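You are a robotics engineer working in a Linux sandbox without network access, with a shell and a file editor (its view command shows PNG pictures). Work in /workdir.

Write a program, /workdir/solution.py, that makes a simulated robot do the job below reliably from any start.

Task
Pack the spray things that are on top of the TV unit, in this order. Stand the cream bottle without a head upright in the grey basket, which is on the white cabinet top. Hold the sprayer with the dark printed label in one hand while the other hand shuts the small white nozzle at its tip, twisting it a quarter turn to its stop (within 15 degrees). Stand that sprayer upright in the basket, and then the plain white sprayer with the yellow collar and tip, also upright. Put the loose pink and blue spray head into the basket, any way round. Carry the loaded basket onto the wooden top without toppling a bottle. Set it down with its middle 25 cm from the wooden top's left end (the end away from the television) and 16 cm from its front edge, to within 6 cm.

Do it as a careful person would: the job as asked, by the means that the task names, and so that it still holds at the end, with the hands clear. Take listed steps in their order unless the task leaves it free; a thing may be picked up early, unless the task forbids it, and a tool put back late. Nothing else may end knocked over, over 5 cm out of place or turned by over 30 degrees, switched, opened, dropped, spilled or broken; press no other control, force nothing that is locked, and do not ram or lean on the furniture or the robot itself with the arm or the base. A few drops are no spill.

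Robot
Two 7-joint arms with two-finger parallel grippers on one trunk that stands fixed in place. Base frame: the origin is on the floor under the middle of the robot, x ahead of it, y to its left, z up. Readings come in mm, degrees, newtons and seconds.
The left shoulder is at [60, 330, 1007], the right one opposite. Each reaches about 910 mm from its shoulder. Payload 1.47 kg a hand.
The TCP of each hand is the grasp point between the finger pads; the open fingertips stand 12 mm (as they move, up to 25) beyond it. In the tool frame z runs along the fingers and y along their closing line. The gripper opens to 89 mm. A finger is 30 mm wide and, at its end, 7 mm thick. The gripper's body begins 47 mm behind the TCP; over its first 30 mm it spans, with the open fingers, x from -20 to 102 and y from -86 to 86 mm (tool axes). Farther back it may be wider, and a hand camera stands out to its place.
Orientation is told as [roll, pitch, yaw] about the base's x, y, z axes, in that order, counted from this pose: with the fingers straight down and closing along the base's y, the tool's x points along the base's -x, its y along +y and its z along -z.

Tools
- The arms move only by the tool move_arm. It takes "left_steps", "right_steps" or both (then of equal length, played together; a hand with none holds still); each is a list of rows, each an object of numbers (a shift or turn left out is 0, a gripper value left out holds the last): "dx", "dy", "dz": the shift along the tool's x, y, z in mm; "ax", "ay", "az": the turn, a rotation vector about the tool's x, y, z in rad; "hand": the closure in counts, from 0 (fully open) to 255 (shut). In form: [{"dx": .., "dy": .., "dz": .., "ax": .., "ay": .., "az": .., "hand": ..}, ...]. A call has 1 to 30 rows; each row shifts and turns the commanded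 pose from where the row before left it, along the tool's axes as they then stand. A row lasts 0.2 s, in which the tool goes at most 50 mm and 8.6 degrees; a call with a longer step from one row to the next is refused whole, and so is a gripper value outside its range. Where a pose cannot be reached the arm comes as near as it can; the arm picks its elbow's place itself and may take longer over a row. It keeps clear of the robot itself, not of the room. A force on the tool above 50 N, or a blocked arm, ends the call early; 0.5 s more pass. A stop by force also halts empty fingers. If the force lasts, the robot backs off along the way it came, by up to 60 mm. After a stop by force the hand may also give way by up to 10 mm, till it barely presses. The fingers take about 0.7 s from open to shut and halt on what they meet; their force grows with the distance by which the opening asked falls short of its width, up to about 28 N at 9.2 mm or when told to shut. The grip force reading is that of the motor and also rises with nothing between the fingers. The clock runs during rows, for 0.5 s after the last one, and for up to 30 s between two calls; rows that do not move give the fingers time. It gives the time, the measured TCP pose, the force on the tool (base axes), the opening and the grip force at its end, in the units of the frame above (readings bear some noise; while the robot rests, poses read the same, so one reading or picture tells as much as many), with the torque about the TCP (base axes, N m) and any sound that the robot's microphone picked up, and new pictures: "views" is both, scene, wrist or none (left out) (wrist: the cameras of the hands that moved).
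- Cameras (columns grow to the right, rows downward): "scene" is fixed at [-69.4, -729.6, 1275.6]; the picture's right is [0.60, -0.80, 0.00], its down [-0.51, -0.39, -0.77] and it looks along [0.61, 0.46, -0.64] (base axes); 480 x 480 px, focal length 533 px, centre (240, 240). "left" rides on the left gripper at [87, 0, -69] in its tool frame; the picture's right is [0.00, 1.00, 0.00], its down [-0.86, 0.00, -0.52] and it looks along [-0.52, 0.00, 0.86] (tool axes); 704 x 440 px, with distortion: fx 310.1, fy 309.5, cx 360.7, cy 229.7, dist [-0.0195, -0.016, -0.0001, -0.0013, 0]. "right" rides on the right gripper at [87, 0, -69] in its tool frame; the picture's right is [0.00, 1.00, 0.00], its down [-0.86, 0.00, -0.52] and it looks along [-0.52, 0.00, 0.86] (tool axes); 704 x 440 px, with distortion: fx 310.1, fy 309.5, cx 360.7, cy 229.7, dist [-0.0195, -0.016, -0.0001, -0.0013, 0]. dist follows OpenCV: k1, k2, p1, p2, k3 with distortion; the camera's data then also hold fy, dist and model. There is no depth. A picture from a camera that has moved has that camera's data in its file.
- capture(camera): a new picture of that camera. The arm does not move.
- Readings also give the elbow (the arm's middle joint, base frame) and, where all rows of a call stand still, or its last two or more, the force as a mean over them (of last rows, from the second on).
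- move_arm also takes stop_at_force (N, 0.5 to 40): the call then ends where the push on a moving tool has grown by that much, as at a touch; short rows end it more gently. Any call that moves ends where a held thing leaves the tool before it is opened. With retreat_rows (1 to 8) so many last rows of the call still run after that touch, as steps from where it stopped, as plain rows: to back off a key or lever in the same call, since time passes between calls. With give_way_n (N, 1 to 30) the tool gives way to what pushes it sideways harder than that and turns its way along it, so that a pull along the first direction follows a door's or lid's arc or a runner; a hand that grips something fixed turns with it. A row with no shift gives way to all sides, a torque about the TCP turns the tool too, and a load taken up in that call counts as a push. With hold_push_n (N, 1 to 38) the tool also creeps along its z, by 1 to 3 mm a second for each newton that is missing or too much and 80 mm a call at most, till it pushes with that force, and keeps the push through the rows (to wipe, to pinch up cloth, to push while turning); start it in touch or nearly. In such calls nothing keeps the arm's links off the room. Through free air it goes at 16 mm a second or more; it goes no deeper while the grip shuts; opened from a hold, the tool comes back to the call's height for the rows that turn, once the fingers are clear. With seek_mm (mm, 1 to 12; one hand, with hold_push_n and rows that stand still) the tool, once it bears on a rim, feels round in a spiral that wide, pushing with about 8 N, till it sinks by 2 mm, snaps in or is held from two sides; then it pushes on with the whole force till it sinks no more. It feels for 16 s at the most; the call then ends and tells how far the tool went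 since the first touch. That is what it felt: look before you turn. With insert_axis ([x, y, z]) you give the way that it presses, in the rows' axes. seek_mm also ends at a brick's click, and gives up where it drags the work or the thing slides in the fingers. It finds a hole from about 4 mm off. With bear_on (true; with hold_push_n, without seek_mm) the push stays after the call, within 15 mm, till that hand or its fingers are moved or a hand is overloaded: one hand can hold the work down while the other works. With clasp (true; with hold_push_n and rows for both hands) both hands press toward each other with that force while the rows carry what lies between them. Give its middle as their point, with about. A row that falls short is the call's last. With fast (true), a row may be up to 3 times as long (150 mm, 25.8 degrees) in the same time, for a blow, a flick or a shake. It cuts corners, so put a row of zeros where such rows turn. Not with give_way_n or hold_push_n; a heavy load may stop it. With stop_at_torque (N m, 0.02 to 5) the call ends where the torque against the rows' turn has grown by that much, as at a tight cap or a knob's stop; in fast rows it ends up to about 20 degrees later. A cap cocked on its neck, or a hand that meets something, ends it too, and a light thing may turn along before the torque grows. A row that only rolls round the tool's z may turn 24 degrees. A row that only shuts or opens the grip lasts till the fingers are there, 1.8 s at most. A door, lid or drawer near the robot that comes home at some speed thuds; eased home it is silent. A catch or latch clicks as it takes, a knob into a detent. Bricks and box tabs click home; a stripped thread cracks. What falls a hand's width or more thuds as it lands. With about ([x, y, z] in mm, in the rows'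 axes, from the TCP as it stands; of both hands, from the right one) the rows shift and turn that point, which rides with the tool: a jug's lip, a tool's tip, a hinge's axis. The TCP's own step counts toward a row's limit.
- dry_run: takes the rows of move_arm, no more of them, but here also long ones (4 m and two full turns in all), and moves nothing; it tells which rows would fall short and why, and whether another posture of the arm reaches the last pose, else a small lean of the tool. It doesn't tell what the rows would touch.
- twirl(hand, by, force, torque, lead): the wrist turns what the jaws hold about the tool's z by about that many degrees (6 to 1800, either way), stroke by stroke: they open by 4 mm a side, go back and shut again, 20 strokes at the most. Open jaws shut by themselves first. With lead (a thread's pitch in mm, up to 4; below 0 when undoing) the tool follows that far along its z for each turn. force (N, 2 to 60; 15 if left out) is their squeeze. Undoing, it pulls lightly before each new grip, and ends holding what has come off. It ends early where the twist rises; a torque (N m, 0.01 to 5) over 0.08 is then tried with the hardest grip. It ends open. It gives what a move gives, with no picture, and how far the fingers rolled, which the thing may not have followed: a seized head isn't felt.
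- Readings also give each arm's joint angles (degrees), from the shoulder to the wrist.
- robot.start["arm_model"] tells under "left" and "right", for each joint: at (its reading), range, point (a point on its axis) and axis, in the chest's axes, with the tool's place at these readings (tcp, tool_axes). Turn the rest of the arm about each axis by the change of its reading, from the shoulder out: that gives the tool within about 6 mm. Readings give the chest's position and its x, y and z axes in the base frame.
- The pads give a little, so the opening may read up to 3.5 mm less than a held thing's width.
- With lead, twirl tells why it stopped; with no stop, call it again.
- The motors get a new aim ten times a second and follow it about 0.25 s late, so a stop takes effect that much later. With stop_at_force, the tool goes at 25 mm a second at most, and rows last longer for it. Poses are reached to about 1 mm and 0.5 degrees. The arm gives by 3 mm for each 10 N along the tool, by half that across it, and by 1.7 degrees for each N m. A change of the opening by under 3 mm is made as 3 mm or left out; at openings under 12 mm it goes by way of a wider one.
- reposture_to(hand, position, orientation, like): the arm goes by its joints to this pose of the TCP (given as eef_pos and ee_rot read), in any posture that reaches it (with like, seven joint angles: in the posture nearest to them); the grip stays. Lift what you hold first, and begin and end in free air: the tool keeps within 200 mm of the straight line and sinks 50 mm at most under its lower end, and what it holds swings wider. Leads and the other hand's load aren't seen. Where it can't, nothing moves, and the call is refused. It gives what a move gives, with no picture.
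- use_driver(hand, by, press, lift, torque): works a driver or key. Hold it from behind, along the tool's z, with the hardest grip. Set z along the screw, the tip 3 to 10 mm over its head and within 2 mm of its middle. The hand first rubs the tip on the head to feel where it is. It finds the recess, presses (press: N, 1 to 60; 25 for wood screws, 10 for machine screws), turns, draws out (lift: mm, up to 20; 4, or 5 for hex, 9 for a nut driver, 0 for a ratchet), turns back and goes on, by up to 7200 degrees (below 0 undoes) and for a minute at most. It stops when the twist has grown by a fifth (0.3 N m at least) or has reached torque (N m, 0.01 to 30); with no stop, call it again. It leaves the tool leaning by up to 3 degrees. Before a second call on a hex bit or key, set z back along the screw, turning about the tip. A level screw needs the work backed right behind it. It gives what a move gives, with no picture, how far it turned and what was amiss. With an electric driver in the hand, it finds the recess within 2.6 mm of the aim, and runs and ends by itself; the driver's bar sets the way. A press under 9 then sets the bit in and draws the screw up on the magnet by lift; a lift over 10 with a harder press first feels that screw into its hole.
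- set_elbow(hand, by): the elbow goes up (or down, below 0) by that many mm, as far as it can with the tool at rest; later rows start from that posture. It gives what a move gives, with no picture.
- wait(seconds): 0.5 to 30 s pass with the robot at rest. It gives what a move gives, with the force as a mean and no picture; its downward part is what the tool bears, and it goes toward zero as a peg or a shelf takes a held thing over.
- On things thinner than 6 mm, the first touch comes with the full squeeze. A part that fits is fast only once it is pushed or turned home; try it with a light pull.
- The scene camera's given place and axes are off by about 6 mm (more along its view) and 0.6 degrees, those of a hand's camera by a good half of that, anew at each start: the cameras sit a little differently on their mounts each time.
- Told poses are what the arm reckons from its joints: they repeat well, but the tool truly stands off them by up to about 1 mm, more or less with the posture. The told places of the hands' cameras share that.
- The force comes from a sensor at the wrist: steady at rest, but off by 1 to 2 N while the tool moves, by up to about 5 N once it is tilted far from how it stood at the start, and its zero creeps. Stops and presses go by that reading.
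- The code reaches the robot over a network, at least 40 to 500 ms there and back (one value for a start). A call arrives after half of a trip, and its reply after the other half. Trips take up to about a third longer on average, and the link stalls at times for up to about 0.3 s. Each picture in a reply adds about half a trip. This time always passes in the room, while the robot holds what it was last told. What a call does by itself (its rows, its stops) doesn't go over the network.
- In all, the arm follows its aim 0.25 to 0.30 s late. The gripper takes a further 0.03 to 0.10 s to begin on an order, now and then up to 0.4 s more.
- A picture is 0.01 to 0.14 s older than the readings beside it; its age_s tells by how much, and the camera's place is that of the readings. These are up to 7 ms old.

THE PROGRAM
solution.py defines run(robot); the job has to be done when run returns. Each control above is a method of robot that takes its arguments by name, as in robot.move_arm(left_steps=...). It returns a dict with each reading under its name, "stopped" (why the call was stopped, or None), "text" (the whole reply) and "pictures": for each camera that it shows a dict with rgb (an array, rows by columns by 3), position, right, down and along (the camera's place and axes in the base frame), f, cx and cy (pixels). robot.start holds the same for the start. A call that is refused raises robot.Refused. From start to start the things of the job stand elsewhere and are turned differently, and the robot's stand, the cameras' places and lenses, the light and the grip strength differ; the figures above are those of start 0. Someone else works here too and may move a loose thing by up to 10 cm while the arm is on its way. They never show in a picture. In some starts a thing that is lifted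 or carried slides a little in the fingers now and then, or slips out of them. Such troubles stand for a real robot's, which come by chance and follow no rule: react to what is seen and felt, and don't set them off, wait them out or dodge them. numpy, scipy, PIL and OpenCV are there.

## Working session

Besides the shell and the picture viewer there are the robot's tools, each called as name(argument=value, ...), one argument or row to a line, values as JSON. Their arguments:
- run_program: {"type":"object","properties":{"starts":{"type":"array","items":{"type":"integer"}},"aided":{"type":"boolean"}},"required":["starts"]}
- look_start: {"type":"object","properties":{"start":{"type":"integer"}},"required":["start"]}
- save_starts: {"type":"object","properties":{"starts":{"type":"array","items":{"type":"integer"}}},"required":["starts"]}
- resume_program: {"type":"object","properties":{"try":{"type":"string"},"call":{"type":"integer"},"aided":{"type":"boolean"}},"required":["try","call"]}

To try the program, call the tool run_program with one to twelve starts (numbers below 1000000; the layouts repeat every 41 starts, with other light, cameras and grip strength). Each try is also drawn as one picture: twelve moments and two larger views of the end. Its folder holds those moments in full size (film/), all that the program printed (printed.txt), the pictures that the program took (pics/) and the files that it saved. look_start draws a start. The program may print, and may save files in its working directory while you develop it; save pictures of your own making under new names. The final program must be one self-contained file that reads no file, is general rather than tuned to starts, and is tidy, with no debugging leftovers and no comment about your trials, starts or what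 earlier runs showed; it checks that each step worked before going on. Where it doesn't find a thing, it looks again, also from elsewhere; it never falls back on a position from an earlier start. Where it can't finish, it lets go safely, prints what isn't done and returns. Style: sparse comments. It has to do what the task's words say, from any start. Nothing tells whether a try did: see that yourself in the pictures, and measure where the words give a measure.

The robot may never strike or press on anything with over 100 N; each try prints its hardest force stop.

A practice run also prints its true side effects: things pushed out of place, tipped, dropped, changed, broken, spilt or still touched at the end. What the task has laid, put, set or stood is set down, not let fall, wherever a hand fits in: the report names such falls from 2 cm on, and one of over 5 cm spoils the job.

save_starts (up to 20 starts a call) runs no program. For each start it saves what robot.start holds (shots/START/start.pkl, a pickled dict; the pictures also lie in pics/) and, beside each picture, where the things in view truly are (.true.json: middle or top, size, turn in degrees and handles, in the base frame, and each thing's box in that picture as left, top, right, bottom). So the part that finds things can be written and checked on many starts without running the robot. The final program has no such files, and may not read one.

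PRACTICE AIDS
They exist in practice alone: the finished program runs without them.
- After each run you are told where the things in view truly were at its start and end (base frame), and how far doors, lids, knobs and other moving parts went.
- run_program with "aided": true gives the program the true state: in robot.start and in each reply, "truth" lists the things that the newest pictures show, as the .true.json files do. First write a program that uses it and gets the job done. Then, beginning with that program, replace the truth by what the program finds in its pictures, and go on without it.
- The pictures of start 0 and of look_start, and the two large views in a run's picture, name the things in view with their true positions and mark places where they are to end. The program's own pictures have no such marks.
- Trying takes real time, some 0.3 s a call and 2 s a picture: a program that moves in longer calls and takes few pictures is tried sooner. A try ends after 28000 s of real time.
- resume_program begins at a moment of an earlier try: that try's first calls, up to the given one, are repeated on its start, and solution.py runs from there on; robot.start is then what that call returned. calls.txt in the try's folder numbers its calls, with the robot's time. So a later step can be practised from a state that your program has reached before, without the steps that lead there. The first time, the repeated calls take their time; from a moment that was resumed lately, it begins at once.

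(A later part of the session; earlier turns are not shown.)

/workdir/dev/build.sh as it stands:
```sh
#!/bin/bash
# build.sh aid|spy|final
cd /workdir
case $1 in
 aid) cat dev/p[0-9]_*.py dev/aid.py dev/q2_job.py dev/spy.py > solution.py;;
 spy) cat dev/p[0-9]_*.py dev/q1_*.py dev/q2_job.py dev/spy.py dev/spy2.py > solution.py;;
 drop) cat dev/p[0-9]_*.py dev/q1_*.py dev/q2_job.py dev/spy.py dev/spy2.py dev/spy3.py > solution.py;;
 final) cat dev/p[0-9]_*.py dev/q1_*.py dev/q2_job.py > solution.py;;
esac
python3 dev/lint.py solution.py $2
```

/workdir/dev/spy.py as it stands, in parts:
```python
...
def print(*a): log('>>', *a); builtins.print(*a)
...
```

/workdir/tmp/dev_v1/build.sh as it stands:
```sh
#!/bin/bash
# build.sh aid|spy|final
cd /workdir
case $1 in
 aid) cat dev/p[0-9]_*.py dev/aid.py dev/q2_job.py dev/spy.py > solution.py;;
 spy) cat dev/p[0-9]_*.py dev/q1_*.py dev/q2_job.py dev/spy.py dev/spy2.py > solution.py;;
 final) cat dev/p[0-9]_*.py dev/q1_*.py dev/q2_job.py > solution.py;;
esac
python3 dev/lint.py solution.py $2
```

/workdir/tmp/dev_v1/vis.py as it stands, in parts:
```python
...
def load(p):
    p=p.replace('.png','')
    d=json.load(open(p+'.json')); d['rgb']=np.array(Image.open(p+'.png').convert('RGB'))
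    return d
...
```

```bash
cd /workdir && cat dev/q2_job.py dev/spy.py dev/spy2.py dev/spy3.py dev/show.sh tmp/r1.py tmp/r2.py dev/rec.py
```

```text
# ---------------------------------------------------------------- the job

GOAL = np.array([160.0, -250.0])
PACKING = (*BOTTLES, SPRAY_HEAD)
TRIES = 8


class Job:
    def __init__(self, robot):
        self.scene, readings = Scene(), dict(robot.start)
        self.arms = left, right = [Arm(robot, readings, self.scene, side) for side in ("left", "right")]
        left.other, right.other = right, left
        self.lookout = Lookout(self.scene, self.arms)
        self.grips, self.grip_used, self.lifted = all_grips(), None, []
        self.nozzle_turned, self.nozzle_shut = 0, False

    def holder(self, name):
        return next((arm for arm in self.arms if arm.load and arm.load.name == name), None)

    def repeat(self, attempt, *arguments):
        """Repeats an attempt till it finds its work done."""
        self.lookout.doubts.clear()
        for _ in range(TRIES):
            try:
                if attempt(*arguments):
                    return
            except Mishap as mishap:
                print(f"Trying again: {mishap}.")
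        raise Mishap("too many tries")

    def pack(self, name):
        self.lookout.find_all()
        if not self.holder(name):
            self.lookout.find(name)
            if self.scene.packed(name) and not self.needs_twist(name):
                return True
            self.pick(name, self.plan_pick(name))
        if self.needs_twist(name) and self.grip_used is self.grips[name][0]:
            self.shut_nozzle(self.holder(name))
        self.set_down(self.holder(name))
        return False

    def needs_twist(self, name):
        return name == LABELLED and not self.nozzle_shut

    def basket_places(self, name):
        if name == SPRAY_HEAD:
            return head_places(self.scene)
        return bottle_places(self.scene, name, self.arms[1].kinematics.shoulder)

    def plan_pick(self, name):
        """A grip that serves to pack the thing, or else one to put it where it can be gripped better."""
        families = self.grips[name]
        ways = fitting = ways_to_take(self.arms, name, families)
        if self.needs_twist(name):
            fitting = [way for way in ways if way.arm.side == "right" and way.grips is families[0]]
        plan = plan_transfer(fitting, name, *self.basket_places(name))
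        if plan.cost > 7:
            aside = plan_transfer(ways, name, *free_places(self.scene, name))
            aside.cost += 3 + 5 * self.lifted.count(name)
            plan = best_plan([plan, aside])
        if ways[0].cost.min() > 5 and name not in self.scene.contents():
            goals, cost = roomier_places(self.arms, name, families)
            if cost + 2.5 < ways[0].cost.min():
                self.move_basket(plan_carry(self.arms, self.grips[BASKET][0], goals))
                self.scene.unsure.add(name)
                raise Mishap(f"the basket was in the way of {name}")
        if plan.cost == np.inf:
            self.scene.unsure.add(name)
            raise Mishap(f"no hand can reach {name}")
        return plan

    def close_on(self, name, plan):
        """Goes to the planned grip, looking at the thing on the way, and shuts the hand on it."""
        arm, grips, planned = plan.arm, plan.grips, self.scene.poses[name]
        arm.other.park()
        arm.grip(grips.opening)
        arm.travel(grips.stops(self.scene, name, planned, plan.index)[0], plan.posture)
        for stage in ("hover", "near"):
            self.lookout.confirm(name, arm.look())
            hover, near, _, tool = grips.stops(self.scene, name, self.scene.poses[name], plan.index)[:4]
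            distance, angle = near.gap(grips.stops(self.scene, name, planned, plan.index)[1])
            if distance > 30 or angle > 20 or self.scene.gap(placed(tool, grips.spheres), (name,)) < 0:
                raise Mishap(f"{name} is not where it was")
            if stage == "near" or norm(hover.p - near.p) < 30:
                break
            arm.glide(near)
        arm.glide(near, tool.toward(near, 0.5))
        touched = arm.glide(tool, step=6, stop_at_force=7)
        if not touched or arm.is_at(tool):
            arm.grip(0)
            if max(0.45 * grips.width, grips.width - 9) < arm.opening < grips.width + 7:
                self.grip_used = grips
                return arm.take(name, grips.ways[plan.index])
        self.scene.unsure.add(name)
        self.withdraw(arm, grips.opening, near, hover)
        raise Mishap(f"the hand did not close well on {name}")

    def withdraw(self, arm, opening, near, hover):
        arm.grip(opening)
        arm.glide(near, hover, step=25)

    def pick(self, name, plan):
        self.close_on(name, plan)
        self.lifted.append(name)
        arm = plan.arm
        arm.glide(*plan.grips.as_held(arm.load).stops(self.scene, name, arm.held, sway=plan.sway)[4::2], step=25)

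    def plan_set_down(self, arm):
        name = arm.load.name
        plan = Plan() if self.needs_twist(name) else plan_placing(arm, self.grip_used, *self.basket_places(name))
        if plan.cost == np.inf:
            plan = plan_placing(arm, self.grip_used, *free_places(self.scene, name))
        if plan.cost == np.inf:
            raise Mishap(f"there is no place for {name}")
        return plan

    def set_down(self, arm):
        name, plan = arm.load.name, self.plan_set_down(arm)
        above, basket = plan.grips.stops(self.scene, name, plan.goal)[-1], self.scene.poses[BASKET]
        arm.other.park()
        arm.travel(above, plan.posture)
        view = arm.look()
        self.lookout.check_hold(arm, [view])
        goal = plan.goal
        if self.scene.over_basket(goal.p):
            self.lookout.confirm(BASKET, view)
            goal = self.scene.poses[BASKET] @ basket.inverse @ goal
        hover, near, _, tool, *_, now_above = self.grip_used.as_held(arm.load).stops(self.scene, name, goal)
        distance, angle = now_above.gap(above)
        if distance > 40 or angle > 12:
            raise Mishap(f"the place for {name} has changed")
        arm.glide(now_above, tool.shifted(30 * UP), step=25)
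        touched = arm.glide(tool.shifted(-26 * UP), step=3, stop_at_force=3)
        early = arm.pose.p[2] - tool.p[2]
        if name != SPRAY_HEAD and not (touched and early < 27):
            arm.glide(now_above, step=25)
            raise Mishap(f"{name} did not come to stand where expected")
        arm.unload()
        self.withdraw(arm, self.grip_used.opening, near.shifted(early * UP), hover.shifted(early * UP))

    def shut_nozzle(self, holder):
        helper = holder.other
        station, posture, roll, helper_posture = plan_twist(holder)
        holder.travel(station @ holder.load.hold.inverse, posture)
        helper.grip(32)
        helper.travel(holder.held @ nozzle_tool(roll, 60), helper_posture)
        for _ in range(3):
            sprayer = self.lookout.check_nozzle(holder)
            helper.glide(sprayer @ nozzle_tool(roll, 60), sprayer @ nozzle_tool(roll, 20))
            try:
                if self.pinch_nozzle(helper, sprayer @ nozzle_tool(roll)):
                    self.twist(helper)
            finally:
                helper.grip(32)
                helper.glide(helper.pose.backed(60), step=20)
            holder.check_grip()
            if self.nozzle_shut:
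                return helper.park()
            helper.glide(sprayer @ nozzle_tool(roll, 60))
        raise Mishap("the nozzle did not come to its stop")

    def pinch_nozzle(self, helper, tool):
        """Shuts the fingers on the nozzle; a wider grip is on the head behind it, a narrower one on its very tip."""
        for _ in range(3):
            if helper.glide(tool, step=5, stop_at_force=6):
                return False
            helper.grip(0)
            if 13 < helper.opening < 16:
                return True
            tool = tool.backed(2.5 if helper.opening > 14.5 else -3)
            helper.grip(32)
        return False

    def twist(self, helper):
        """Turns the nozzle clockwise in small steps till the torque between the hands rises at its stop."""
        start = helper.pose

        def torque():
            helper.call("wait", seconds=0.5)
            return (helper.other.read("moment") - helper.read("moment")) @ start.R[:, 2] / 2

        rest, felt, steps = torque(), [], np.linspace(0, TWIST_STROKE, 12)
        for angle in steps[1:]:
            helper.glide(start @ Pose(np.zeros(3), yawed(angle)))
            felt.append(torque() - rest)
            if helper.opening < 11 or helper.other.opening < 11:
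                return
            self.nozzle_turned += steps[1]
            if felt[-1] > (np.median(felt[:-1]) + 0.05 if len(felt) > 3 else 0.14):
                self.nozzle_shut = self.nozzle_turned > 80
                return

    def move_basket(self, plan):
        if plan.cost == np.inf:
            self.scene.unsure.add(BASKET)
            raise Mishap("no hand can carry the basket")
        arm, goal = plan.arm, plan.goal
        self.close_on(BASKET, plan)
        try:
            path = basket_path(self.scene, arm.held, goal)
            arm.glide(path[0] @ arm.load.hold.inverse, step=8)
            arm.glide(*(path[1:] @ arm.load.hold.inverse), step=18)
        finally:
            self.lower(arm, plan.grips)

    def lower(self, arm, grips):
        """Sets what a hand holds straight down and takes the hand away."""
        if arm.load:
            bottom = arm.held.apply(SHAPES[arm.load.name].corners)[:, 2].min()
            arm.glide(arm.pose.shifted((CABINET_TOP - 15 - bottom) * UP), step=3, stop_at_force=5)
            arm.unload()
        near = arm.pose.backed(STANDOFF)
        self.withdraw(arm, grips.opening, near, near.shifted(max(ABOVE_THINGS + 25 - near.p[2], 0) * UP))

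    def delivered(self):
        return BASKET in self.scene.poses and norm(self.scene.room.local(self.scene.poses[BASKET].p)[:2] - GOAL) < 30

    def deliver(self):
        scene = self.scene
        self.lookout.find_all()
        if self.delivered():
            return True
        grips, = self.grips[BASKET]
        plan = plan_carry(self.arms, grips, scene.room @ level(grid(GOAL[:1], GOAL[1:], [90, -90]), WOOD_TOP))
        if plan.cost > 8 and scene.room.local(scene.poses[BASKET].p)[1] > 215:
            # Neither hand spans the whole way with ease, so the basket first comes nearer along the cabinet.
            halfway = plan_carry(self.arms, grips, scene.room @ level(grid([80], [190], [90, -90]), CABINET_TOP))
            halfway.cost += 4
            plan = best_plan([plan, halfway])
        self.move_basket(plan)
        return False

    def tidy_up(self):
        for arm in self.arms:
            try:
                if arm.load:
                    self.set_down(arm)
            except Mishap:
                self.lower(arm, self.grip_used)
            arm.park()

    def undone(self):
        known = set(self.scene.poses) - self.scene.unsure
        left = [f"packing {name}" for name in PACKING if name not in known or not self.scene.packed(name)]
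        return left + ["shutting the nozzle"] * (not self.nozzle_shut) + ["carrying the basket"] * (not self.delivered())

    def work(self):
        """Does the steps in their order, and again where the last look finds one undone."""
        self.repeat(self.lookout.survey)
        for _ in range(3):
            for name in PACKING:
                self.repeat(self.pack, name)
            self.repeat(self.deliver)
            self.repeat(self.lookout.review)
            if not self.undone():
                return


def run(robot):
    job = Job(robot)
    for stage in (job.work, job.tidy_up):
        try:
            stage()
        except Mishap as mishap:
            print(f"Stopping: {mishap}.")
    left = job.undone()
    print("Not done: " + ", ".join(left) + "." if left else "All done.")


import pickle, time, traceback, builtins
np.set_printoptions(precision=1, suppress=True, linewidth=190)
LOG = open('log.txt', 'w')
def log(*a): builtins.print(*a, file=LOG, flush=True)
def print(*a): log('>>', *a); builtins.print(*a)
OBS = []
def sprayer_truth(T, body, nozzle):
    b, n = T.get(body), T.get(nozzle)
    if not b: return None
    if not n: return None
    a, d = unit(n['axis']), np.array(n['centre']) - b['centre']
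    R = Rotation.align_vectors([a, unit(d)], [NOZZLE_AXIS, unit(NOZZLE - [0, 0, 77.5])], [1, 3])[0].as_matrix()
    return Pose(np.array(b['centre']) - R @ [0, 0, 77.5], R)
def truths(things):
    T = {t['name']: t for t in things}; P = {}
    c = T.get('spray bottle')
    if c and c['tilt'] < 12: P[CREAM] = Pose(np.array(c['centre']) - [0, 0, 77.5], np.eye(3))
    elif c and c['tilt'] > 80:
        R = yawed(c['yaw']) @ turn([0, 1, 0], 90); P[CREAM] = Pose(np.array(c['centre']) - R @ [0, 0, 77.5], R)
    for name, body, nozzle in ((LABELLED, 'garden sprayer', 'triggerless white spray head nozzle'), (PLAIN, 'triggerless sprayer', 'triggerless yellow-tipped spray head nozzle')):
        p = sprayer_truth(T, body, nozzle)
        if p is not None: P[name] = p
    b = T.get('basket')
    if b: P[BASKET] = Pose(np.array(b['centre']) - [0, 0, 53.5], yawed(b['yaw']))
    h, n, t = (T.get('pink and blue spray head' + k) for k in ('', ' nozzle', ' trigger'))
    if h and n:
        Z = np.array(n['centre']) - h['centre'] - 43.5 * unit(n['axis']); X = unit(n['axis'])
        Z = unit(Z - X * (X @ Z)); P[SPRAY_HEAD] = Pose(h['centre'], np.c_[X, np.cross(Z, X), Z])
    return P, T
class Spy:
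    def __init__(s, robot):
        s.robot, s.start, s.Refused, s.n, s.P, s.T, s.job = robot, robot.start, robot.Refused, 0, {}, {}, None
        s.note(robot.start)
    def note(s, r):
        P, T = truths([t for t in r.get('truth', []) if not (t['name'] == 'basket' and t['centre'][2] > 700)]); s.P.update(P); s.T.update(T); s.fresh = P if r.get('pictures') else s.fresh
        if s.job is None: Spy.it = s
        for cam, pic in (r.get('pictures') or {}).items():
            if cam == 'scene': continue
            o = dict(n=s.n, cam=cam, truth=T, opening=r.get(cam + '_opening'), stack=[f.name for f in traceback.extract_stack()[-9:-3]])
            if s.job:
                a = s.job.arms[cam == 'right']
                o.update(opening=a.opening, load=a.load and (a.load.name, a.load.hold.p, a.load.hold.R), poses={k: (v.p, v.R) for k, v in s.job.scene.poses.items()},
                         other=a.other.load and (a.other.load.name, a.other.held.p, a.other.held.R), room=s.job.scene.room and s.job.scene.room.p)
            OBS.append(o); pickle.dump(OBS, open('obs.pkl', 'wb'))
    def __getattr__(s, control):
        def call(**k):
            who = [f.name for f in traceback.extract_stack()[-6:-1] if f.name not in ('call', 'repeat', 'work', 'run', 'run_job')]
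            try: r = getattr(s.robot, control)(**k)
            except s.Refused as e:
                log('REFUSED', control, e); raise
            s.n += 1; s.note(r)
            h = k.get('hand') or k.get('camera') or ('left' if 'left_steps' in k else 'right' if 'right_steps' in k else None)
            if h is None: log(s.n, 'wait', *(np.array(r[x + '_moment']) * 1000 for x in ('left', 'right')), *(np.array(r[x + '_contact_force']) for x in ('left', 'right')), r['left_opening'], r['right_opening'])
            elif control == 'capture': log(s.n, 'look', h[0], '/'.join(who))
            else:
                off = np.abs(np.array(k['like']) - r[h + '_joint angles']).max().round() if 'like' in k else ''
                log(s.n, 't%d' % r['time'], h[0], '/'.join(who[-3:]), np.array(r[h + '_eef_pos']), 'F', np.array(r[h + '_contact_force']), 'o', r[h + '_opening'], off, r['stopped'] or '', r.get('sound') or '')
            return r
        return call
run_job = run
def run(robot):
    spy = Spy(robot); init = Job.__init__; close_on = Job.close_on
    def spy_init(job, r):
        init(job, r); spy.job = job; job.lookout.spy = spy
    def spy_close(job, name, plan):
        t = job.scene.poses[name] @ plan.grips.tools[plan.index]
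        log('PLAN', name, plan.arm.side, 'w', plan.grips.width, 'cost %.1f heading %d tilt %d' % (plan.cost, bearing(t.R[:, 2]), 180 - t.tilt), 'goal', plan.goal.p, 'tilt %d' % plan.goal.tilt, 'sway', plan.sway)
        return close_on(job, name, plan)
    Job.__init__, Job.close_on = spy_init, spy_close
    t0 = time.process_time()
    try: run_job(spy)
    except Exception:
        log(traceback.format_exc()); builtins.print('CRASH')
    log('cpu', time.process_time() - t0, 'MB', __import__('resource').getrusage(0).ru_maxrss // 1024)
def err(name, pose):
    t = Spy.it.P.get(name)
    if name == SPRAY_HEAD and 'pink and blue spray head' in Spy.it.T: return 'e%.1f t%d' % (norm(pose.p - Spy.it.T['pink and blue spray head']['centre']), pose.tilt) + ('/%d' % pose.gap(t)[1] if t is not None else '')
    if t is None: return 'at %s t%d' % (pose.p, pose.tilt)
    return 'e%.1f' % norm(pose.p - t.p) + ('/%d' % abs(wrap(pose.gap(t)[1], 180 if name == BASKET else 360)) if name != CREAM else '') + (' t%d' % pose.tilt if pose.tilt > 1 else '')
def short(n): return n.split()[1][:4]
def wrapped(owner, name, after):
    f = owner[name] if isinstance(owner, dict) else getattr(owner, name)
    def g(*a, **k):
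        r = f(*a, **k); after(r, *a); return r
    owner.__setitem__(name, g) if isinstance(owner, dict) else setattr(owner, name, g)
wrapped(Lookout, 'match', lambda r, s, n, v: r and log('   match', short(n), 'q%.2f' % r[1], err(n, r[0]), 'moved %.0f' % shift(n, r[0], s.scene.poses[n])))
wrapped(Lookout, 'detect', lambda r, s, n, v: log('   DETECT', short(n), r, *[short(k) + ' ' + err(k, p) for k, p in s.scene.poses.items()]))
wrapped(globals(), 'identify', lambda r, sc, n, v, b: log('   DETECT id', r[0] and short(r[0]), err(r[0], r[1]) if r[0] else '', 'slants', [int(angle_between(x.pose.p - b.at(COLLAR), UP)) for x in v]))
wrapped(globals(), 'find_body', lambda r, sc, n, v, s: len(v) == 2 and log('   body q%.2f t%d' % (r[1], r[0].tilt)))
wrapped(globals(), 'find_head', lambda r, *a: log('   DETECT head q%.2f' % r[1], err(SPRAY_HEAD, r[0])))
wrapped(globals(), 'find_room', lambda r, *a: log('   room q%.2f' % r[1], r[0].p, r[0].p[:2] - (np.array(Spy.it.T['wooden tv unit top']['top'])[:2] + [-160, 281]) if 'wooden tv unit top' in Spy.it.T else ''))
wrapped(globals(), 'fit_held', lambda r, sc, l, t, v: log('   hold', short(l.name), 'q%.2f' % r[1], err(l.name, r[0]), 'change', np.array(r[0].gap(t @ l.hold))))
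wrapped(globals(), 'nozzle_hole', lambda r, p, *a: log('   hold hole', r - p.at(NOZZLE_HOLE)))

# practice only: lets go of a load once, to exercise the recovery
import os
DROP = {58: (CREAM, 'mid'), 62: (LABELLED, 'top'), 63: (PLAIN, 'basket'), 64: (SPRAY_HEAD, 'top'), 66: (CREAM, 'tilt'), 67: (BASKET, 'mid'),
        68: (LABELLED, 'low'), 69: (PLAIN, 'mid'), 71: (SPRAY_HEAD, 'mid'), 72: (CREAM, 'top')}.get(int(os.getcwd().split('start')[-1].split('/')[0] or 0) if 'start' in os.getcwd() else 0)
def _let_go(arm):
    global DROP
    log('>> DROP', DROP, arm.pose.p); DROP = None; s = arm.side
    arm.call('move_arm', **{s + '_steps': [{'hand': 60 if arm.opening > 10 else 190}]}); arm.call('move_arm', **{s + '_steps': [{'hand': 255}]}); arm.check_grip()
_glide, _travel = Arm.glide, Arm.travel
def glide(arm, *w, **k):
    who = traceback.extract_stack()[-2].name
    if DROP and arm.load and arm.load.name == DROP[0]:
        if who == 'pick' and DROP[1] in ('top', 'low', 'tilt'):
            _glide(arm, w[-1] if DROP[1] == 'top' else w[0] if DROP[1] == 'low' else w[-1] @ Pose(np.zeros(3), turn([0, 1, 0], -22))); _let_go(arm)
        if who == 'move_basket' and len(w) > 3: _glide(arm, *w[:9], **k); _let_go(arm)
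    return _glide(arm, *w, **k)
def travel(arm, goal, q):
    if DROP and arm.load and arm.load.name == DROP[0] and traceback.extract_stack()[-2].name == 'set_down':
        if DROP[1] == 'basket': _travel(arm, goal, q); _let_go(arm)
        if DROP[1] == 'mid': _glide(arm, arm.pose.toward(goal, 0.3)); _let_go(arm)
    return _travel(arm, goal, q)
Arm.glide, Arm.travel = glide, travel
#!/bin/bash
# the notable lines of runs' logs
for d in "$@"; do echo "== $d"; grep -E "PLAN|DETECT|>>|MOVED|hold|off |REFUSED|Trace|Error|File|cpu|stopped \(|thud|ERR|close_on/grip.* o [0-9]\.|pinch_nozzle/grip" $d/log.txt | sed -E 's/  */ /g; s/(\.[0-9])[0-9]+/\1/g; s/the //g; s/pink and blue spray //; s/spy_close\///' | cut -c1-${W:-150}; done
exec(open('/workdir/dev/rec.py').read())
R=recs(sys.argv[1],int(sys.argv[3]))[int(sys.argv[2]):]
tile([label(cv2.resize(bright(r.view),None,fx=.6,fy=.6,interpolation=cv2.INTER_AREA),'%d %s %s'%(r.n,r.cam[0],r.why[-22:])) for r in R],3)
exec(open('/workdir/dev/rec.py').read())
a,b=int(sys.argv[2]),int(sys.argv[3]); R=[r for r in recs(sys.argv[1]) if a<=r.n<=b]
tile([label(cv2.resize(bright(r.view),None,fx=.6,fy=.6,interpolation=cv2.INTER_AREA),'%d %s %s'%(r.n,r.cam[0],r.why[-22:])) for r in R[:int(sys.argv[4]) if len(sys.argv)>4 else 6]],3)
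# views of a run as the program had them (mount shift, finger masks), with truth
exec(open('/workdir/dev/ds.py').read())
class _A:
    def __init__(s,w,shift): s.opening=w; s.mount_shift=shift; s.finger_views=[0]*3; s.other=NoArm()
def recs(run,limit=10**6):
    obs=pickle.load(open(f'runs/{run}/obs.pkl','rb')); out=[]; shift={}
    for cam in('left','right'):
        files=sorted(glob.glob(f'runs/{run}/pics/*_{cam}.png'),key=lambda f:int(os.path.basename(f).split('_')[0])); mine=[o for o in obs if o['cam']==cam]
        for o,f in zip(mine,files): o['file']=f[:-4]
        shift[cam]=mount_error([View(load(o['file'])) for o in mine if o['opening']>88.4 and 'file' in o][:3])
    for o in obs[:limit]:
        if 'file' not in o: continue
        r=O(); r.other=r.load=None; r.__dict__.update(o)
        r.view=Arm.view(_A(o['opening'],shift[o['cam']]),load(o['file'])); r.run=run; r.view.tool=View(load(o['file'])).pose@MOUNT.inverse
        T={k:v for k,v in o['truth'].items() if not(k=='basket' and v['centre'][2]>700)}
        r.true=truths(T.values())[0]; r.why='/'.join(x for x in o['stack'] if x not in('call','repeat','work','run','note','look','pack','spy_close','pick','g'))
        r.believed={k:Pose(*v) for k,v in o.get('poses',{}).items()}; out.append(r)
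    return out
```

```bash
cd /workdir && dev/build.sh final; head -70 runs/017_start66/log.txt | cut -c1-190; cat runs/017_start66/printed.txt
```

```text
   room q2.88 [449.2 -57.    0. ] [-0.8  2. ]
1 t5 l look_at/travel/travel [629.5 202.8 835.7] F [ 1.  -0.5  0.2] o 88.9 1.0  
2 look l survey/look_at/look
   room q2.41 [450.6 -52.9   0. ] [0.6 6.1]
3 t9 l look_at/travel/travel [596.4 -93.4 835.8] F [ 1.1 -0.4 -0.2] o 88.9 1.0  
4 look l survey/look_at/look
   room q2.58 [450.6 -53.3   0. ] [0.6 5.7]
5 t14 l park/travel/travel [392.3 410.  859.8] F [-0.2 -0.1  0.4] o 88.9 2.0  
6 t16 r look_at/travel/travel [ 586.4 -364.2  836.1] F [-0.1  0.4 -0.2] o 88.9 1.0  
7 look r survey/look_at/look
   room q2.54 [449.5 -57.5   0. ] [-0.5  1.5]
   DETECT bask True bask e5.1/0
8 t35 r look_at/travel/travel [ 594.  -409.5  726.6] F [-0.1  0.5 -0.8] o 88.9 1.0  
9 look r detect/study_bottle/look_at/look
10 t38 r look_at/travel/travel [ 467.7 -574.8  792.9] F [ 0.4  0.3 -0.1] o 88.9 0.0  
11 look r detect/study_bottle/look_at/look
   body q0.53 t0
   DETECT id plai e3.4/4 slants [39, 32]
12 t41 r look_at/travel/travel [ 465.6 -427.9  792.8] F [ 0.1 -0.1 -0.3] o 88.9 1.0  
13 look r detect/study_bottle/look_at/look
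14 t45 r look_at/travel/travel [ 533.9 -232.3  725.6] F [ 0.7  0.2 -0.8] o 88.9 1.0  
15 look r detect/study_bottle/look_at/look
   body q0.50 t0
   DETECT id None  slants [32, 39]
16 t50 r look_at/travel/travel [ 580.4 -467.8  800.9] F [ 0.2  0.  -0.3] o 88.9 2.0  
17 look r detect/study_bottle/look_at/look
   body q0.52 t0
   DETECT id None  slants [39, 27]
18 t53 r look_at/travel/travel [ 601.7 -347.9  792.7] F [ 0.4 -0.2 -0.4] o 88.9 0.0  
19 look r detect/study_bottle/look_at/look
   body q0.63 t0
   DETECT id labe e0.9/2 slants [27, 31]
20 t56 r look_at/travel/travel [ 480.9 -218.3  716.2] F [ 0.4 -0.2 -0.2] o 88.9 1.0  
21 look r detect/study_bottle/look_at/look
22 t58 r look_at/travel/travel [ 438.1 -112.5  708.1] F [ 0.2  0.1 -0.2] o 88.9 1.0  
23 look r detect/study_bottle/look_at/look
   body q0.29 t45
   DETECT id crea e215.9 t45 slants [27, 32]
24 t63 r look_at/travel/travel [369.7 -69.4 749.7] F [ 0.4  0.2 -0.2] o 88.9 2.0  
25 look r detect/study_bottle/look_at/look
   body q0.16 t0
26 t66 r look_at/travel/travel [350.6 -25.1 687.6] F [ 0.7  0.1 -0.4] o 88.9 2.0  
27 look r detect/study_bottle/look_at/look
28 t68 r look_at/travel/travel [454.4 -54.9 711.3] F [ 0.  -0.3 -0.2] o 88.9 0.0  
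29 look r detect/study_bottle/look_at/look
   body q0.25 t96
30 t72 r look_at/travel/travel [ 435.3 -335.3  709.8] F [ 0.1  0.4 -0.4] o 88.9 1.0  
31 look r detect/study_bottle/look_at/look
32 t74 r look_at/travel/travel [ 473.8 -454.3  710. ] F [ 0.5 -0.1 -0.6] o 88.9 0.0  
33 look r detect/study_bottle/look_at/look
   body q0.16 t0
   DETECT crea False bask e5.1/0 plai e1.4/0 labe e0.9/0
34 t78 l look_at/travel/travel [541. 142. 766.] F [-0.7 -0.8  1.4] o 88.9 0.0  
35 look l survey/find/look_at/look
36 t82 l look_at/travel/travel [500.3 153.2 758.6] F [-1.   0.2  0.1] o 88.9 0.0  
37 look l detect/study_bottle/look_at/look
38 t84 l look_at/travel/travel [530.3 263.4 767.1] F [-0.3  0.2  0. ] o 88.9 0.0  
39 look l detect/study_bottle/look_at/look
   body q0.19 t0
40 t87 l look_at/travel/travel [625.5 192.4 773.8] F [ 0.  -0.2  0.1] o 88.9 2.0  
41 look l detect/study_bottle/look_at/look
42 t90 l look_at/travel/travel [636.9  20.7 774.1] F [-0.6  0.1  0.2] o 88.9 1.0  
43 look l detect/study_bottle/look_at/look
   body q0.16 t0
   DETECT crea False bask e5.1/0 plai e1.4/0 labe e0.9/0
44 t94 l park/travel/travel [392.2 410.5 860. ] F [-0.4 -0.1  0.2] o 88.9 1.0  
45 t97 r look_at/travel/travel [ 509.9 -209.   766.5] F [ 1.5  0.2 -0.4] o 88.9 3.0  
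46 look r survey/find/look_at/look
   body q0.31 t45
   body q0.21 t0
Trying again: the hand did not close well on the cream bottle.
Trying again: no hand can carry the basket.
Trying again: no hand can carry the basket.
Trying again: no hand can carry the basket.
Trying again: no hand can carry the basket.
Trying again: no hand can carry the basket.
Trying again: no hand can carry the basket.
Trying again: no hand can carry the basket.
Stopping: too many tries.
Not done: packing the cream bottle, packing the labelled sprayer, packing the plain sprayer, packing the pink and blue spray head, shutting the nozzle, carrying the basket.
```

```bash
cd /workdir && python3 tmp/r1.py 017_start66 0 12 && ls runs/017_start66 runs/017_start66/film
```

```text
runs/017_start66:
calls.txt
film
film.png
log.txt
obs.pkl
pics
printed.txt
solution.py

runs/017_start66/film:
00_0s.png
01_15s.png
02_42s.png
03_56s.png
04_68s.png
05_82s.png
06_95s.png
07_111s.png
08_126s.png
09_145s.png
10_161s.png
11_173s.png
```

View /workdir/tmp/m.png

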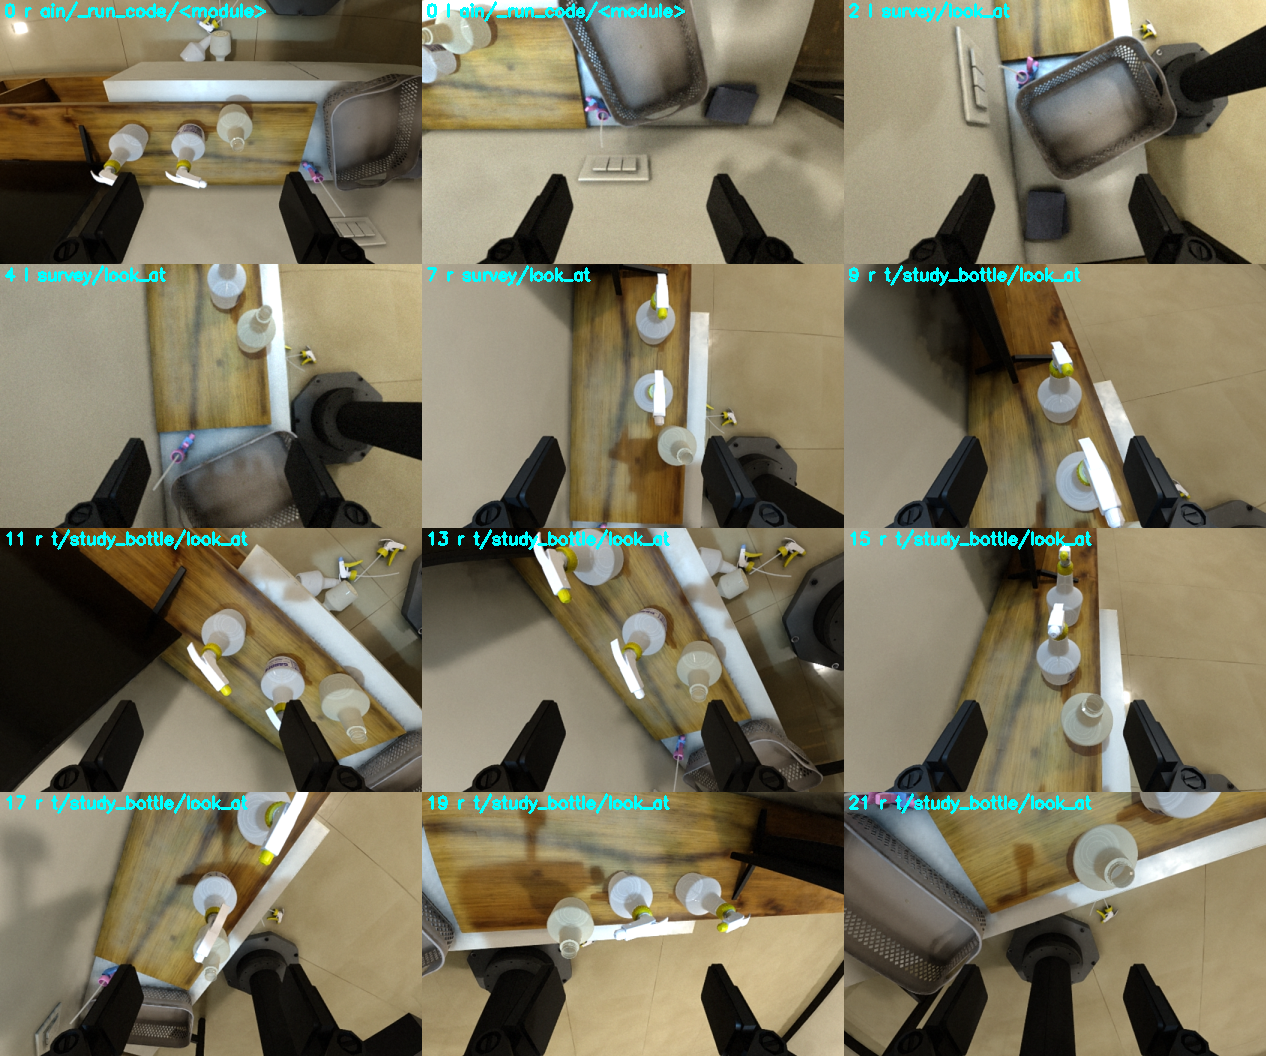

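```bash
cd /workdir && sed -n 70,140p runs/017_start66/log.txt | cut -c1-190; python3 - <<'E'
import pickle
o=pickle.load(open('runs/017_start66/obs.pkl','rb'))
T={}
for x in o[:8]:
    T.update(x['truth'])
for k,v in T.items(): print(k,{a:b for a,b in v.items() if a in('centre','top','tilt','yaw','size')})
E
```

```text
   body q0.21 t0
   body q0.33 t92
47 t102 r look_at/travel/travel [ 632.8 -123.3  726. ] F [ 0.7  0.  -0.3] o 88.9 0.0  
48 look r detect/study_bottle/look_at/look
49 t106 r look_at/travel/travel [ 467.9 -119.9  730.4] F [ 1.2  0.3 -0.3] o 88.9 3.0  
50 look r detect/study_bottle/look_at/look
   body q0.33 t92
   DETECT id crea e380.1 t92 slants [29, 36]
51 t110 r look_at/travel/travel [477.8 -82.6 733.6] F [ 1.   0.3 -0.1] o 88.9 9.0  
52 t113 r look_at/travel/travel [506.   30.3 704.5] F [ 1.3  0.5 -0.4] o 88.9 2.0  
53 look r detect/study_bottle/look_at/look
   body q0.31 t81
   DETECT id crea e361.1 t81 slants [35, 12]
54 t119 r park/travel/travel [ 391.5 -421.1  859.8] F [ 0.7  0.3 -0.4] o 88.9 1.0  
55 t121 l look_at/travel/travel [629.5  72.1 731.6] F [ 0.1 -0.3  0.5] o 88.9 0.0  
56 look l detect/study_bottle/look_at/look
   body q0.43 t35
   DETECT id crea e362.0 t35 slants [23, 27]
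   DETECT crea True bask e5.1/0 plai e1.4/0 labe e0.9/0 crea e362.3 t35
57 t126 l look_at/travel/travel [606.7 -13.7 704.2] F [-0.5 -0.5  0.7] o 88.9 1.0  
58 look l detect/study_head/look_at/look
59 t129 l look_at/travel/travel [ 574.1 -110.2  734.4] F [-0.5  0.   0.4] o 88.9 2.0  
60 look l detect/study_head/look_at/look
   DETECT head q0.37 e42.7 t165/12
61 t135 l look_at/travel/travel [508.9 -23.9 715.2] F [-0.4 -0.3  0.5] o 88.9 1.0  
62 look l detect/study_head/look_at/look
   DETECT head q0.48 e20.3 t169/5
   DETECT pink True bask e5.1/0 plai e1.4/0 labe e0.9/0 crea e362.3 t35 pink e20.3 t169/5
PLAN the cream bottle right w 37 cost 11.3 heading 55 tilt 22 goal [626.   99.9 423. ] tilt 0 sway [-8.5 -8.5  0. ]
63 t144 l park/travel/travel [392.8 410.3 859.7] F [-0.4 -0.1  0.3] o 88.9 2.0  
64 t146 r spy_close/close_on/grip [ 391.5 -421.2  859.8] F [ 0.5  0.3 -0.4] o 65.9   
65 t149 r close_on/travel/travel [633.4 -18.5 695.4] F [ 0.8  0.  -0.3] o 65.9 3.0  
66 look r pick/spy_close/close_on/look
   match crea q0.37 e367.9 t31 moved 6
   match bask q0.65 e3.7/0 moved 5
   match pink q0.62 e18.1 t176/4 moved 9
67 t153 r close_on/glide/glide [640.7 -13.4 589.6] F [ 1.2 -0.2 -0.4] o 65.9   
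68 look r pick/spy_close/close_on/look
   match bask q0.65 e2.5/0 moved 6
   match pink q0.50 e20.9 t174/6 moved 7
69 t154 r close_on/glide/glide [649.1  -0.8 554.8] F [ 1.3  0.1 -0.3] o 65.9   
70 t156 r close_on/glide/glide [653.1   4.7 537.2] F [ 0.6 -0.6 -0.4] o 65.9  stopped in row 6 (right hand): the force on the tool changed by as much as was asked; the commanded pose now lie
71 t159 r withdraw/glide/glide [639.3 -15.9 695.1] F [ 1.1 -0.1 -0.2] o 65.9   
>> Trying again: the hand did not close well on the cream bottle.
72 look r pack/find_all/find/look
   match crea q0.42 e370.2 t31 moved 7
>> Trying again: no hand can carry the basket.
73 look r pack/find_all/find/look
   match bask q0.65 e3.9/0 moved 14
>> Trying again: no hand can carry the basket.
74 look r pack/find_all/find/look
   match bask q0.66 e3.9/0 moved 1
>> Trying again: no hand can carry the basket.
75 look r pack/find_all/find/look
   match bask q0.66 e3.9/0 moved 0
>> Trying again: no hand can carry the basket.
76 look r pack/find_all/find/look
   match bask q0.66 e3.8/0 moved 0
>> Trying again: no hand can carry the basket.
77 look r pack/find_all/find/look
   match bask q0.65 e4.0/0 moved 1
>> Trying again: no hand can carry the basket.
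78 look r pack/find_all/find/look
   match bask q0.66 e3.9/0 moved 1
>> Trying again: no hand can carry the basket.
>> Stopping: too many tries.
79 t173 r park/travel/travel [ 392.7 -409.8  860.8] F [ 0.7  0.2 -0.4] o 65.9 0.0  
>> Not done: packing the cream bottle, packing the labelled sprayer, packing the plain sprayer, packing the pink and blue spray head, shutting the nozzle, carrying the basket.
cpu 77.11663270599999 MB 315
spray bottle {'centre': [490.0, -294.0, 519.0], 'size': [91.0, 91.0, 155.0], 'yaw': -90.0, 'tilt': 0}
grey basket {'top': [536.0, 107.0, 423.0], 'size': [276.0, 192.0], 'yaw': 21.0}
garden sprayer {'centre': [550.0, -417.0, 519.0], 'size': [91.0, 91.0, 155.0], 'yaw': -90.0, 'tilt': 0}
triggerless white spray head nozzle {'centre': [550.0, -368.0, 645.0]}
triggerless sprayer {'centre': [550.0, -587.0, 519.0], 'size': [91.0, 91.0, 155.0], 'yaw': -90.0, 'tilt': 0}
pink and blue spray head {'centre': [704.0, 0.0, 513.0], 'size': [75.0, 33.0, 189.0], 'yaw': 50.0, 'tilt': 174}
basket {'centre': [536.0, 107.0, 473.0], 'size': [333.0, 248.0, 107.0], 'yaw': 21.0, 'tilt': 0}
wooden tv unit top {'top': [610.0, -340.0, 442.0], 'size': [540.0, 280.0], 'yaw': -90.0}
ceiling light switch {'centre': [753.0, 83.0, 625.0]}
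wall lights switch {'centre': [753.0, 52.0, 625.0]}
tv light switch {'centre': [753.0, 21.0, 625.0]}
triggerless white spray head {'centre': [550.0, -413.0, 550.0], 'size': [82.0, 33.0, 199.0], 'yaw': -90.0, 'tilt': 0}
triggerless yellow-tipped spray head nozzle {'centre': [550.0, -538.0, 645.0]}
triggerless yellow-tipped spray head {'centre': [550.0, -583.0, 550.0], 'size': [82.0, 33.0, 199.0], 'yaw': -90.0, 'tilt': 0}
pink and blue spray head trigger {'centre': [685.0, -23.0, 463.0]}
cleaning cloth {'centre': [690.0, 373.0, 431.0]}
pink and blue spray head nozzle {'centre': [670.0, -40.0, 436.0]}
```

```bash
cd /workdir && cat dev/ds.py dev/vis.py tmp/ed.py; ls runs; ls shots | tr '\n' ' '; ls shots/25 shots/25/pics; cat tmp/c4.py | head -40
```

```text
exec(open('/workdir/dev/data.py').read().split("if __name__")[0])
HEADS=pickle.load(open('tmp/heads.pkl','rb'))
_sh=pickle.load(open('tmp/shifts.pkl','rb')) if os.path.exists('tmp/shifts.pkl') else {}
def layout(i):
    s=start(i); T=truth(i); V=[]
    for h in('left','right'):
        if (i,h) not in _sh: _sh[i,h]=mount_error([View(s['pictures'][h])]); pickle.dump(_sh,open('tmp/shifts.pkl','wb'))
        a=O(); a.opening=88.9; a.mount_shift=_sh[i,h]; V.append(Arm.view(a,s['pictures'][h]))
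    P=truths([v for k,v in T.items()])[0]
    for n,k in((LABELLED,'garden sprayer'),(PLAIN,'triggerless sprayer')):
        if n not in P and k in T: P[n]=Pose(np.array(T[k]['centre'])-[0,0,77.5],yawed(T[k]['yaw']+180))
    if i in HEADS: P[SPRAY_HEAD]=Pose(*HEADS[i])
    sc=Scene(); sc.room=Pose(np.array(T['wooden tv unit top']['top'])*[1,1,0]+[-160,281,0],np.eye(3)); sc.poses=dict(P)
    return V,P,sc
RUNS=['010_start18','011_start41','011_start48','011_start51','011_start73']
def overlay(v,name,poses,size=200,s=2,cols=((0,255,0),(255,0,0)),shape=None,centre=None,out=None):
    sh=shape or SHAPES[name]; im=cv2.resize(bright(v),None,fx=s,fy=s,interpolation=cv2.INTER_CUBIC)
    for p,c in zip(poses,cols):
        pts=p.apply(sh.outline(p,v,4)[0]) if name!=BASKET else p.apply(Basket.rim)
        for q in (v.project(pts)+.5)*s-.5:
            if abs(q).max()<5000: cv2.circle(im,(int(round(q[0])),int(round(q[1]))),0 if s<2.5 else 1,c,-1)
    c=v.project(poses[0].at(centre if centre is not None else [0,0,40 if name==SPRAY_HEAD else 90]))*s
    c=np.clip(c,0,v.size*s)
    im=cv2.getRectSubPix(im,(int(size*s),int(size*s)),tuple(map(float,c)))
    return im if out is None else cv2.resize(im,(out,out),interpolation=cv2.INTER_AREA)
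import json,numpy as np,cv2
from PIL import Image
def load(p):
    p=p.replace('.png','')
    d=json.load(open(p+'.json')); d['rgb']=np.array(Image.open(p+'.png').convert('RGB'))
    return d
def proj(d,P):
    R=np.array([d['right'],d['down'],d['along']],float)
    c=(np.asarray(P,float)-np.array(d['position']))@R.T
    z=np.maximum(c[...,2],1e-3); x=c[...,0]/z; y=c[...,1]/z
    k1,k2,p1,p2,k3=d.get('dist',[0]*5)
    r=np.minimum(x*x+y*y,2.6); s=1+k1*r+k2*r*r+k3*r**3
    return np.stack([d['f']*(x*s+2*p1*x*y+p2*(r+2*x*x))+d['cx'],d.get('fy',d['f'])*(y*s+p1*(r+2*y*y)+2*p2*x*y)+d['cy']],-1)
def ortho(d,o,u,v,ur,vr,s=3,grid=10,gain=1.0):
    U,V=np.meshgrid(np.arange(ur[0],ur[1],1/s),np.arange(vr[1],vr[0],-1/s))
    px=proj(d,np.array(o)+U[...,None]*np.array(u)+V[...,None]*np.array(v)).astype(np.float32)
    im=cv2.remap(d['rgb'],px[...,0],px[...,1],cv2.INTER_CUBIC)
    im=np.clip(im*float(gain),0,255).astype(np.uint8)
    if grid:
      for a in range(int(np.ceil(ur[0]/grid))*grid,ur[1],grid):
        for b in range(int(np.ceil(vr[0]/grid))*grid,vr[1],grid):
            cv2.circle(im,(int((a-ur[0])*s),int((vr[1]-b)*s)),1,(255,0,0) if a%(5*grid)==0 or b%(5*grid)==0 else (0,255,0),-1)
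      for a in range(int(np.ceil(ur[0]/grid/5))*grid*5,ur[1],grid*5): cv2.putText(im,str(a),(int((a-ur[0])*s)-8,12),0,.4,(0,255,255))
      for b in range(int(np.ceil(vr[0]/grid/5))*grid*5,vr[1],grid*5): cv2.putText(im,str(b),(0,int((vr[1]-b)*s)+4),0,.4,(0,255,255))
    return im
def tile(ims,nc,out='tmp/m.png'):
    h=max(i.shape[0] for i in ims); w=max(i.shape[1] for i in ims)
    o=np.zeros((h*((len(ims)+nc-1)//nc),w*nc,3),np.uint8)
    for k,i in enumerate(ims): o[(k//nc)*h:(k//nc)*h+i.shape[0],(k%nc)*w:(k%nc)*w+i.shape[1]]=i
    Image.fromarray(o).save(out)
def sub(path, old, new):
    path='/workdir/dev/'+path; s=open(path).read(); assert s.count(old)==1,(path,old,s.count(old)); open(path,'w').write(s.replace(old,new))
def between(path, a, b, new):
    path='/workdir/dev/'+path; s=open(path).read(); i=s.index(a); j=s.index(b,i+1) if b else len(s); open(path,'w').write(s[:i]+new+s[j:])
003_start0
004_start0
005_start15
006_start1
007_start18
007_start4
008_start18
008_start4
009_start18
010_start18
011_start41
011_start48
011_start51
011_start73
012_start24
012_start29
012_start34
012_start73
013_start2
013_start3
013_start5
013_start6
013_start8
013_start9
014_start10
014_start11
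014_start12
014_start3
014_start7
015_start10
015_start11
015_start12
015_start3
015_start7
016_start13
016_start14
016_start16
016_start17
016_start19
016_start20
017_start58
017_start62
017_start63
017_start64
017_start66
0 1 10 11 12 13 14 15 16 17 18 19 2 20 21 22 23 24 25 26 27 28 29 3 30 31 32 33 34 35 36 37 38 39 4 5 6 7 8 9 shots/25:
pics
start.pkl

shots/25/pics:
000_left.json
000_left.png
000_left.true.json
000_right.json
000_right.png
000_right.true.json
000_scene.json
000_scene.png
000_scene.true.json
exec(open('/workdir/dev/rec.py').read())
def world(R):
    sc=Scene(); sc.room=Pose([x.room for x in R if getattr(x,'room',None) is not None][-1],np.eye(3)); P={}
    for r in R[:5]: P.update(r.true)
    sc.poses={BASKET:P[BASKET]}; return sc,P
if __name__=='__main__':
  for run in sys.argv[1:]:
    R=recs(run,5); sc,P=world(R); V=[r.view for r in R]; print(run)
    for spot in body_spots(sc,V,sc.spots(8),6):
        body,q=find_body(sc,CREAM,V,spot); n=min(BOTTLES,key=lambda k:norm(P[k].p-body.p))
        if q<.3: print('   weak %.2f'%q,n[4:8],'%.0f'%norm(P[n].p-body.p)); continue
        turns = body @ Pose(np.zeros(3), yawed(np.arange(0, 360, 10)))
        scores = [outline_score(sc, LABELLED, pose, V, 1.5, SPRAYER_TOP) for pose in turns]
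        val=np.array([score(pose) * length for pose, (score, length) in zip(turns, scores)]); s=turns[np.argmax(val)]
        print('  ',n[4:8],'q%.2f e%.0f yawerr %.0f'%(q,norm(P[n].p-body.p),s.gap(P[n])[1]),'votes',np.round(colour_votes(s,V),2).tolist(),'per view',[[round(float(x),1) for x in colour_votes(s,[v])] for v in V])
```

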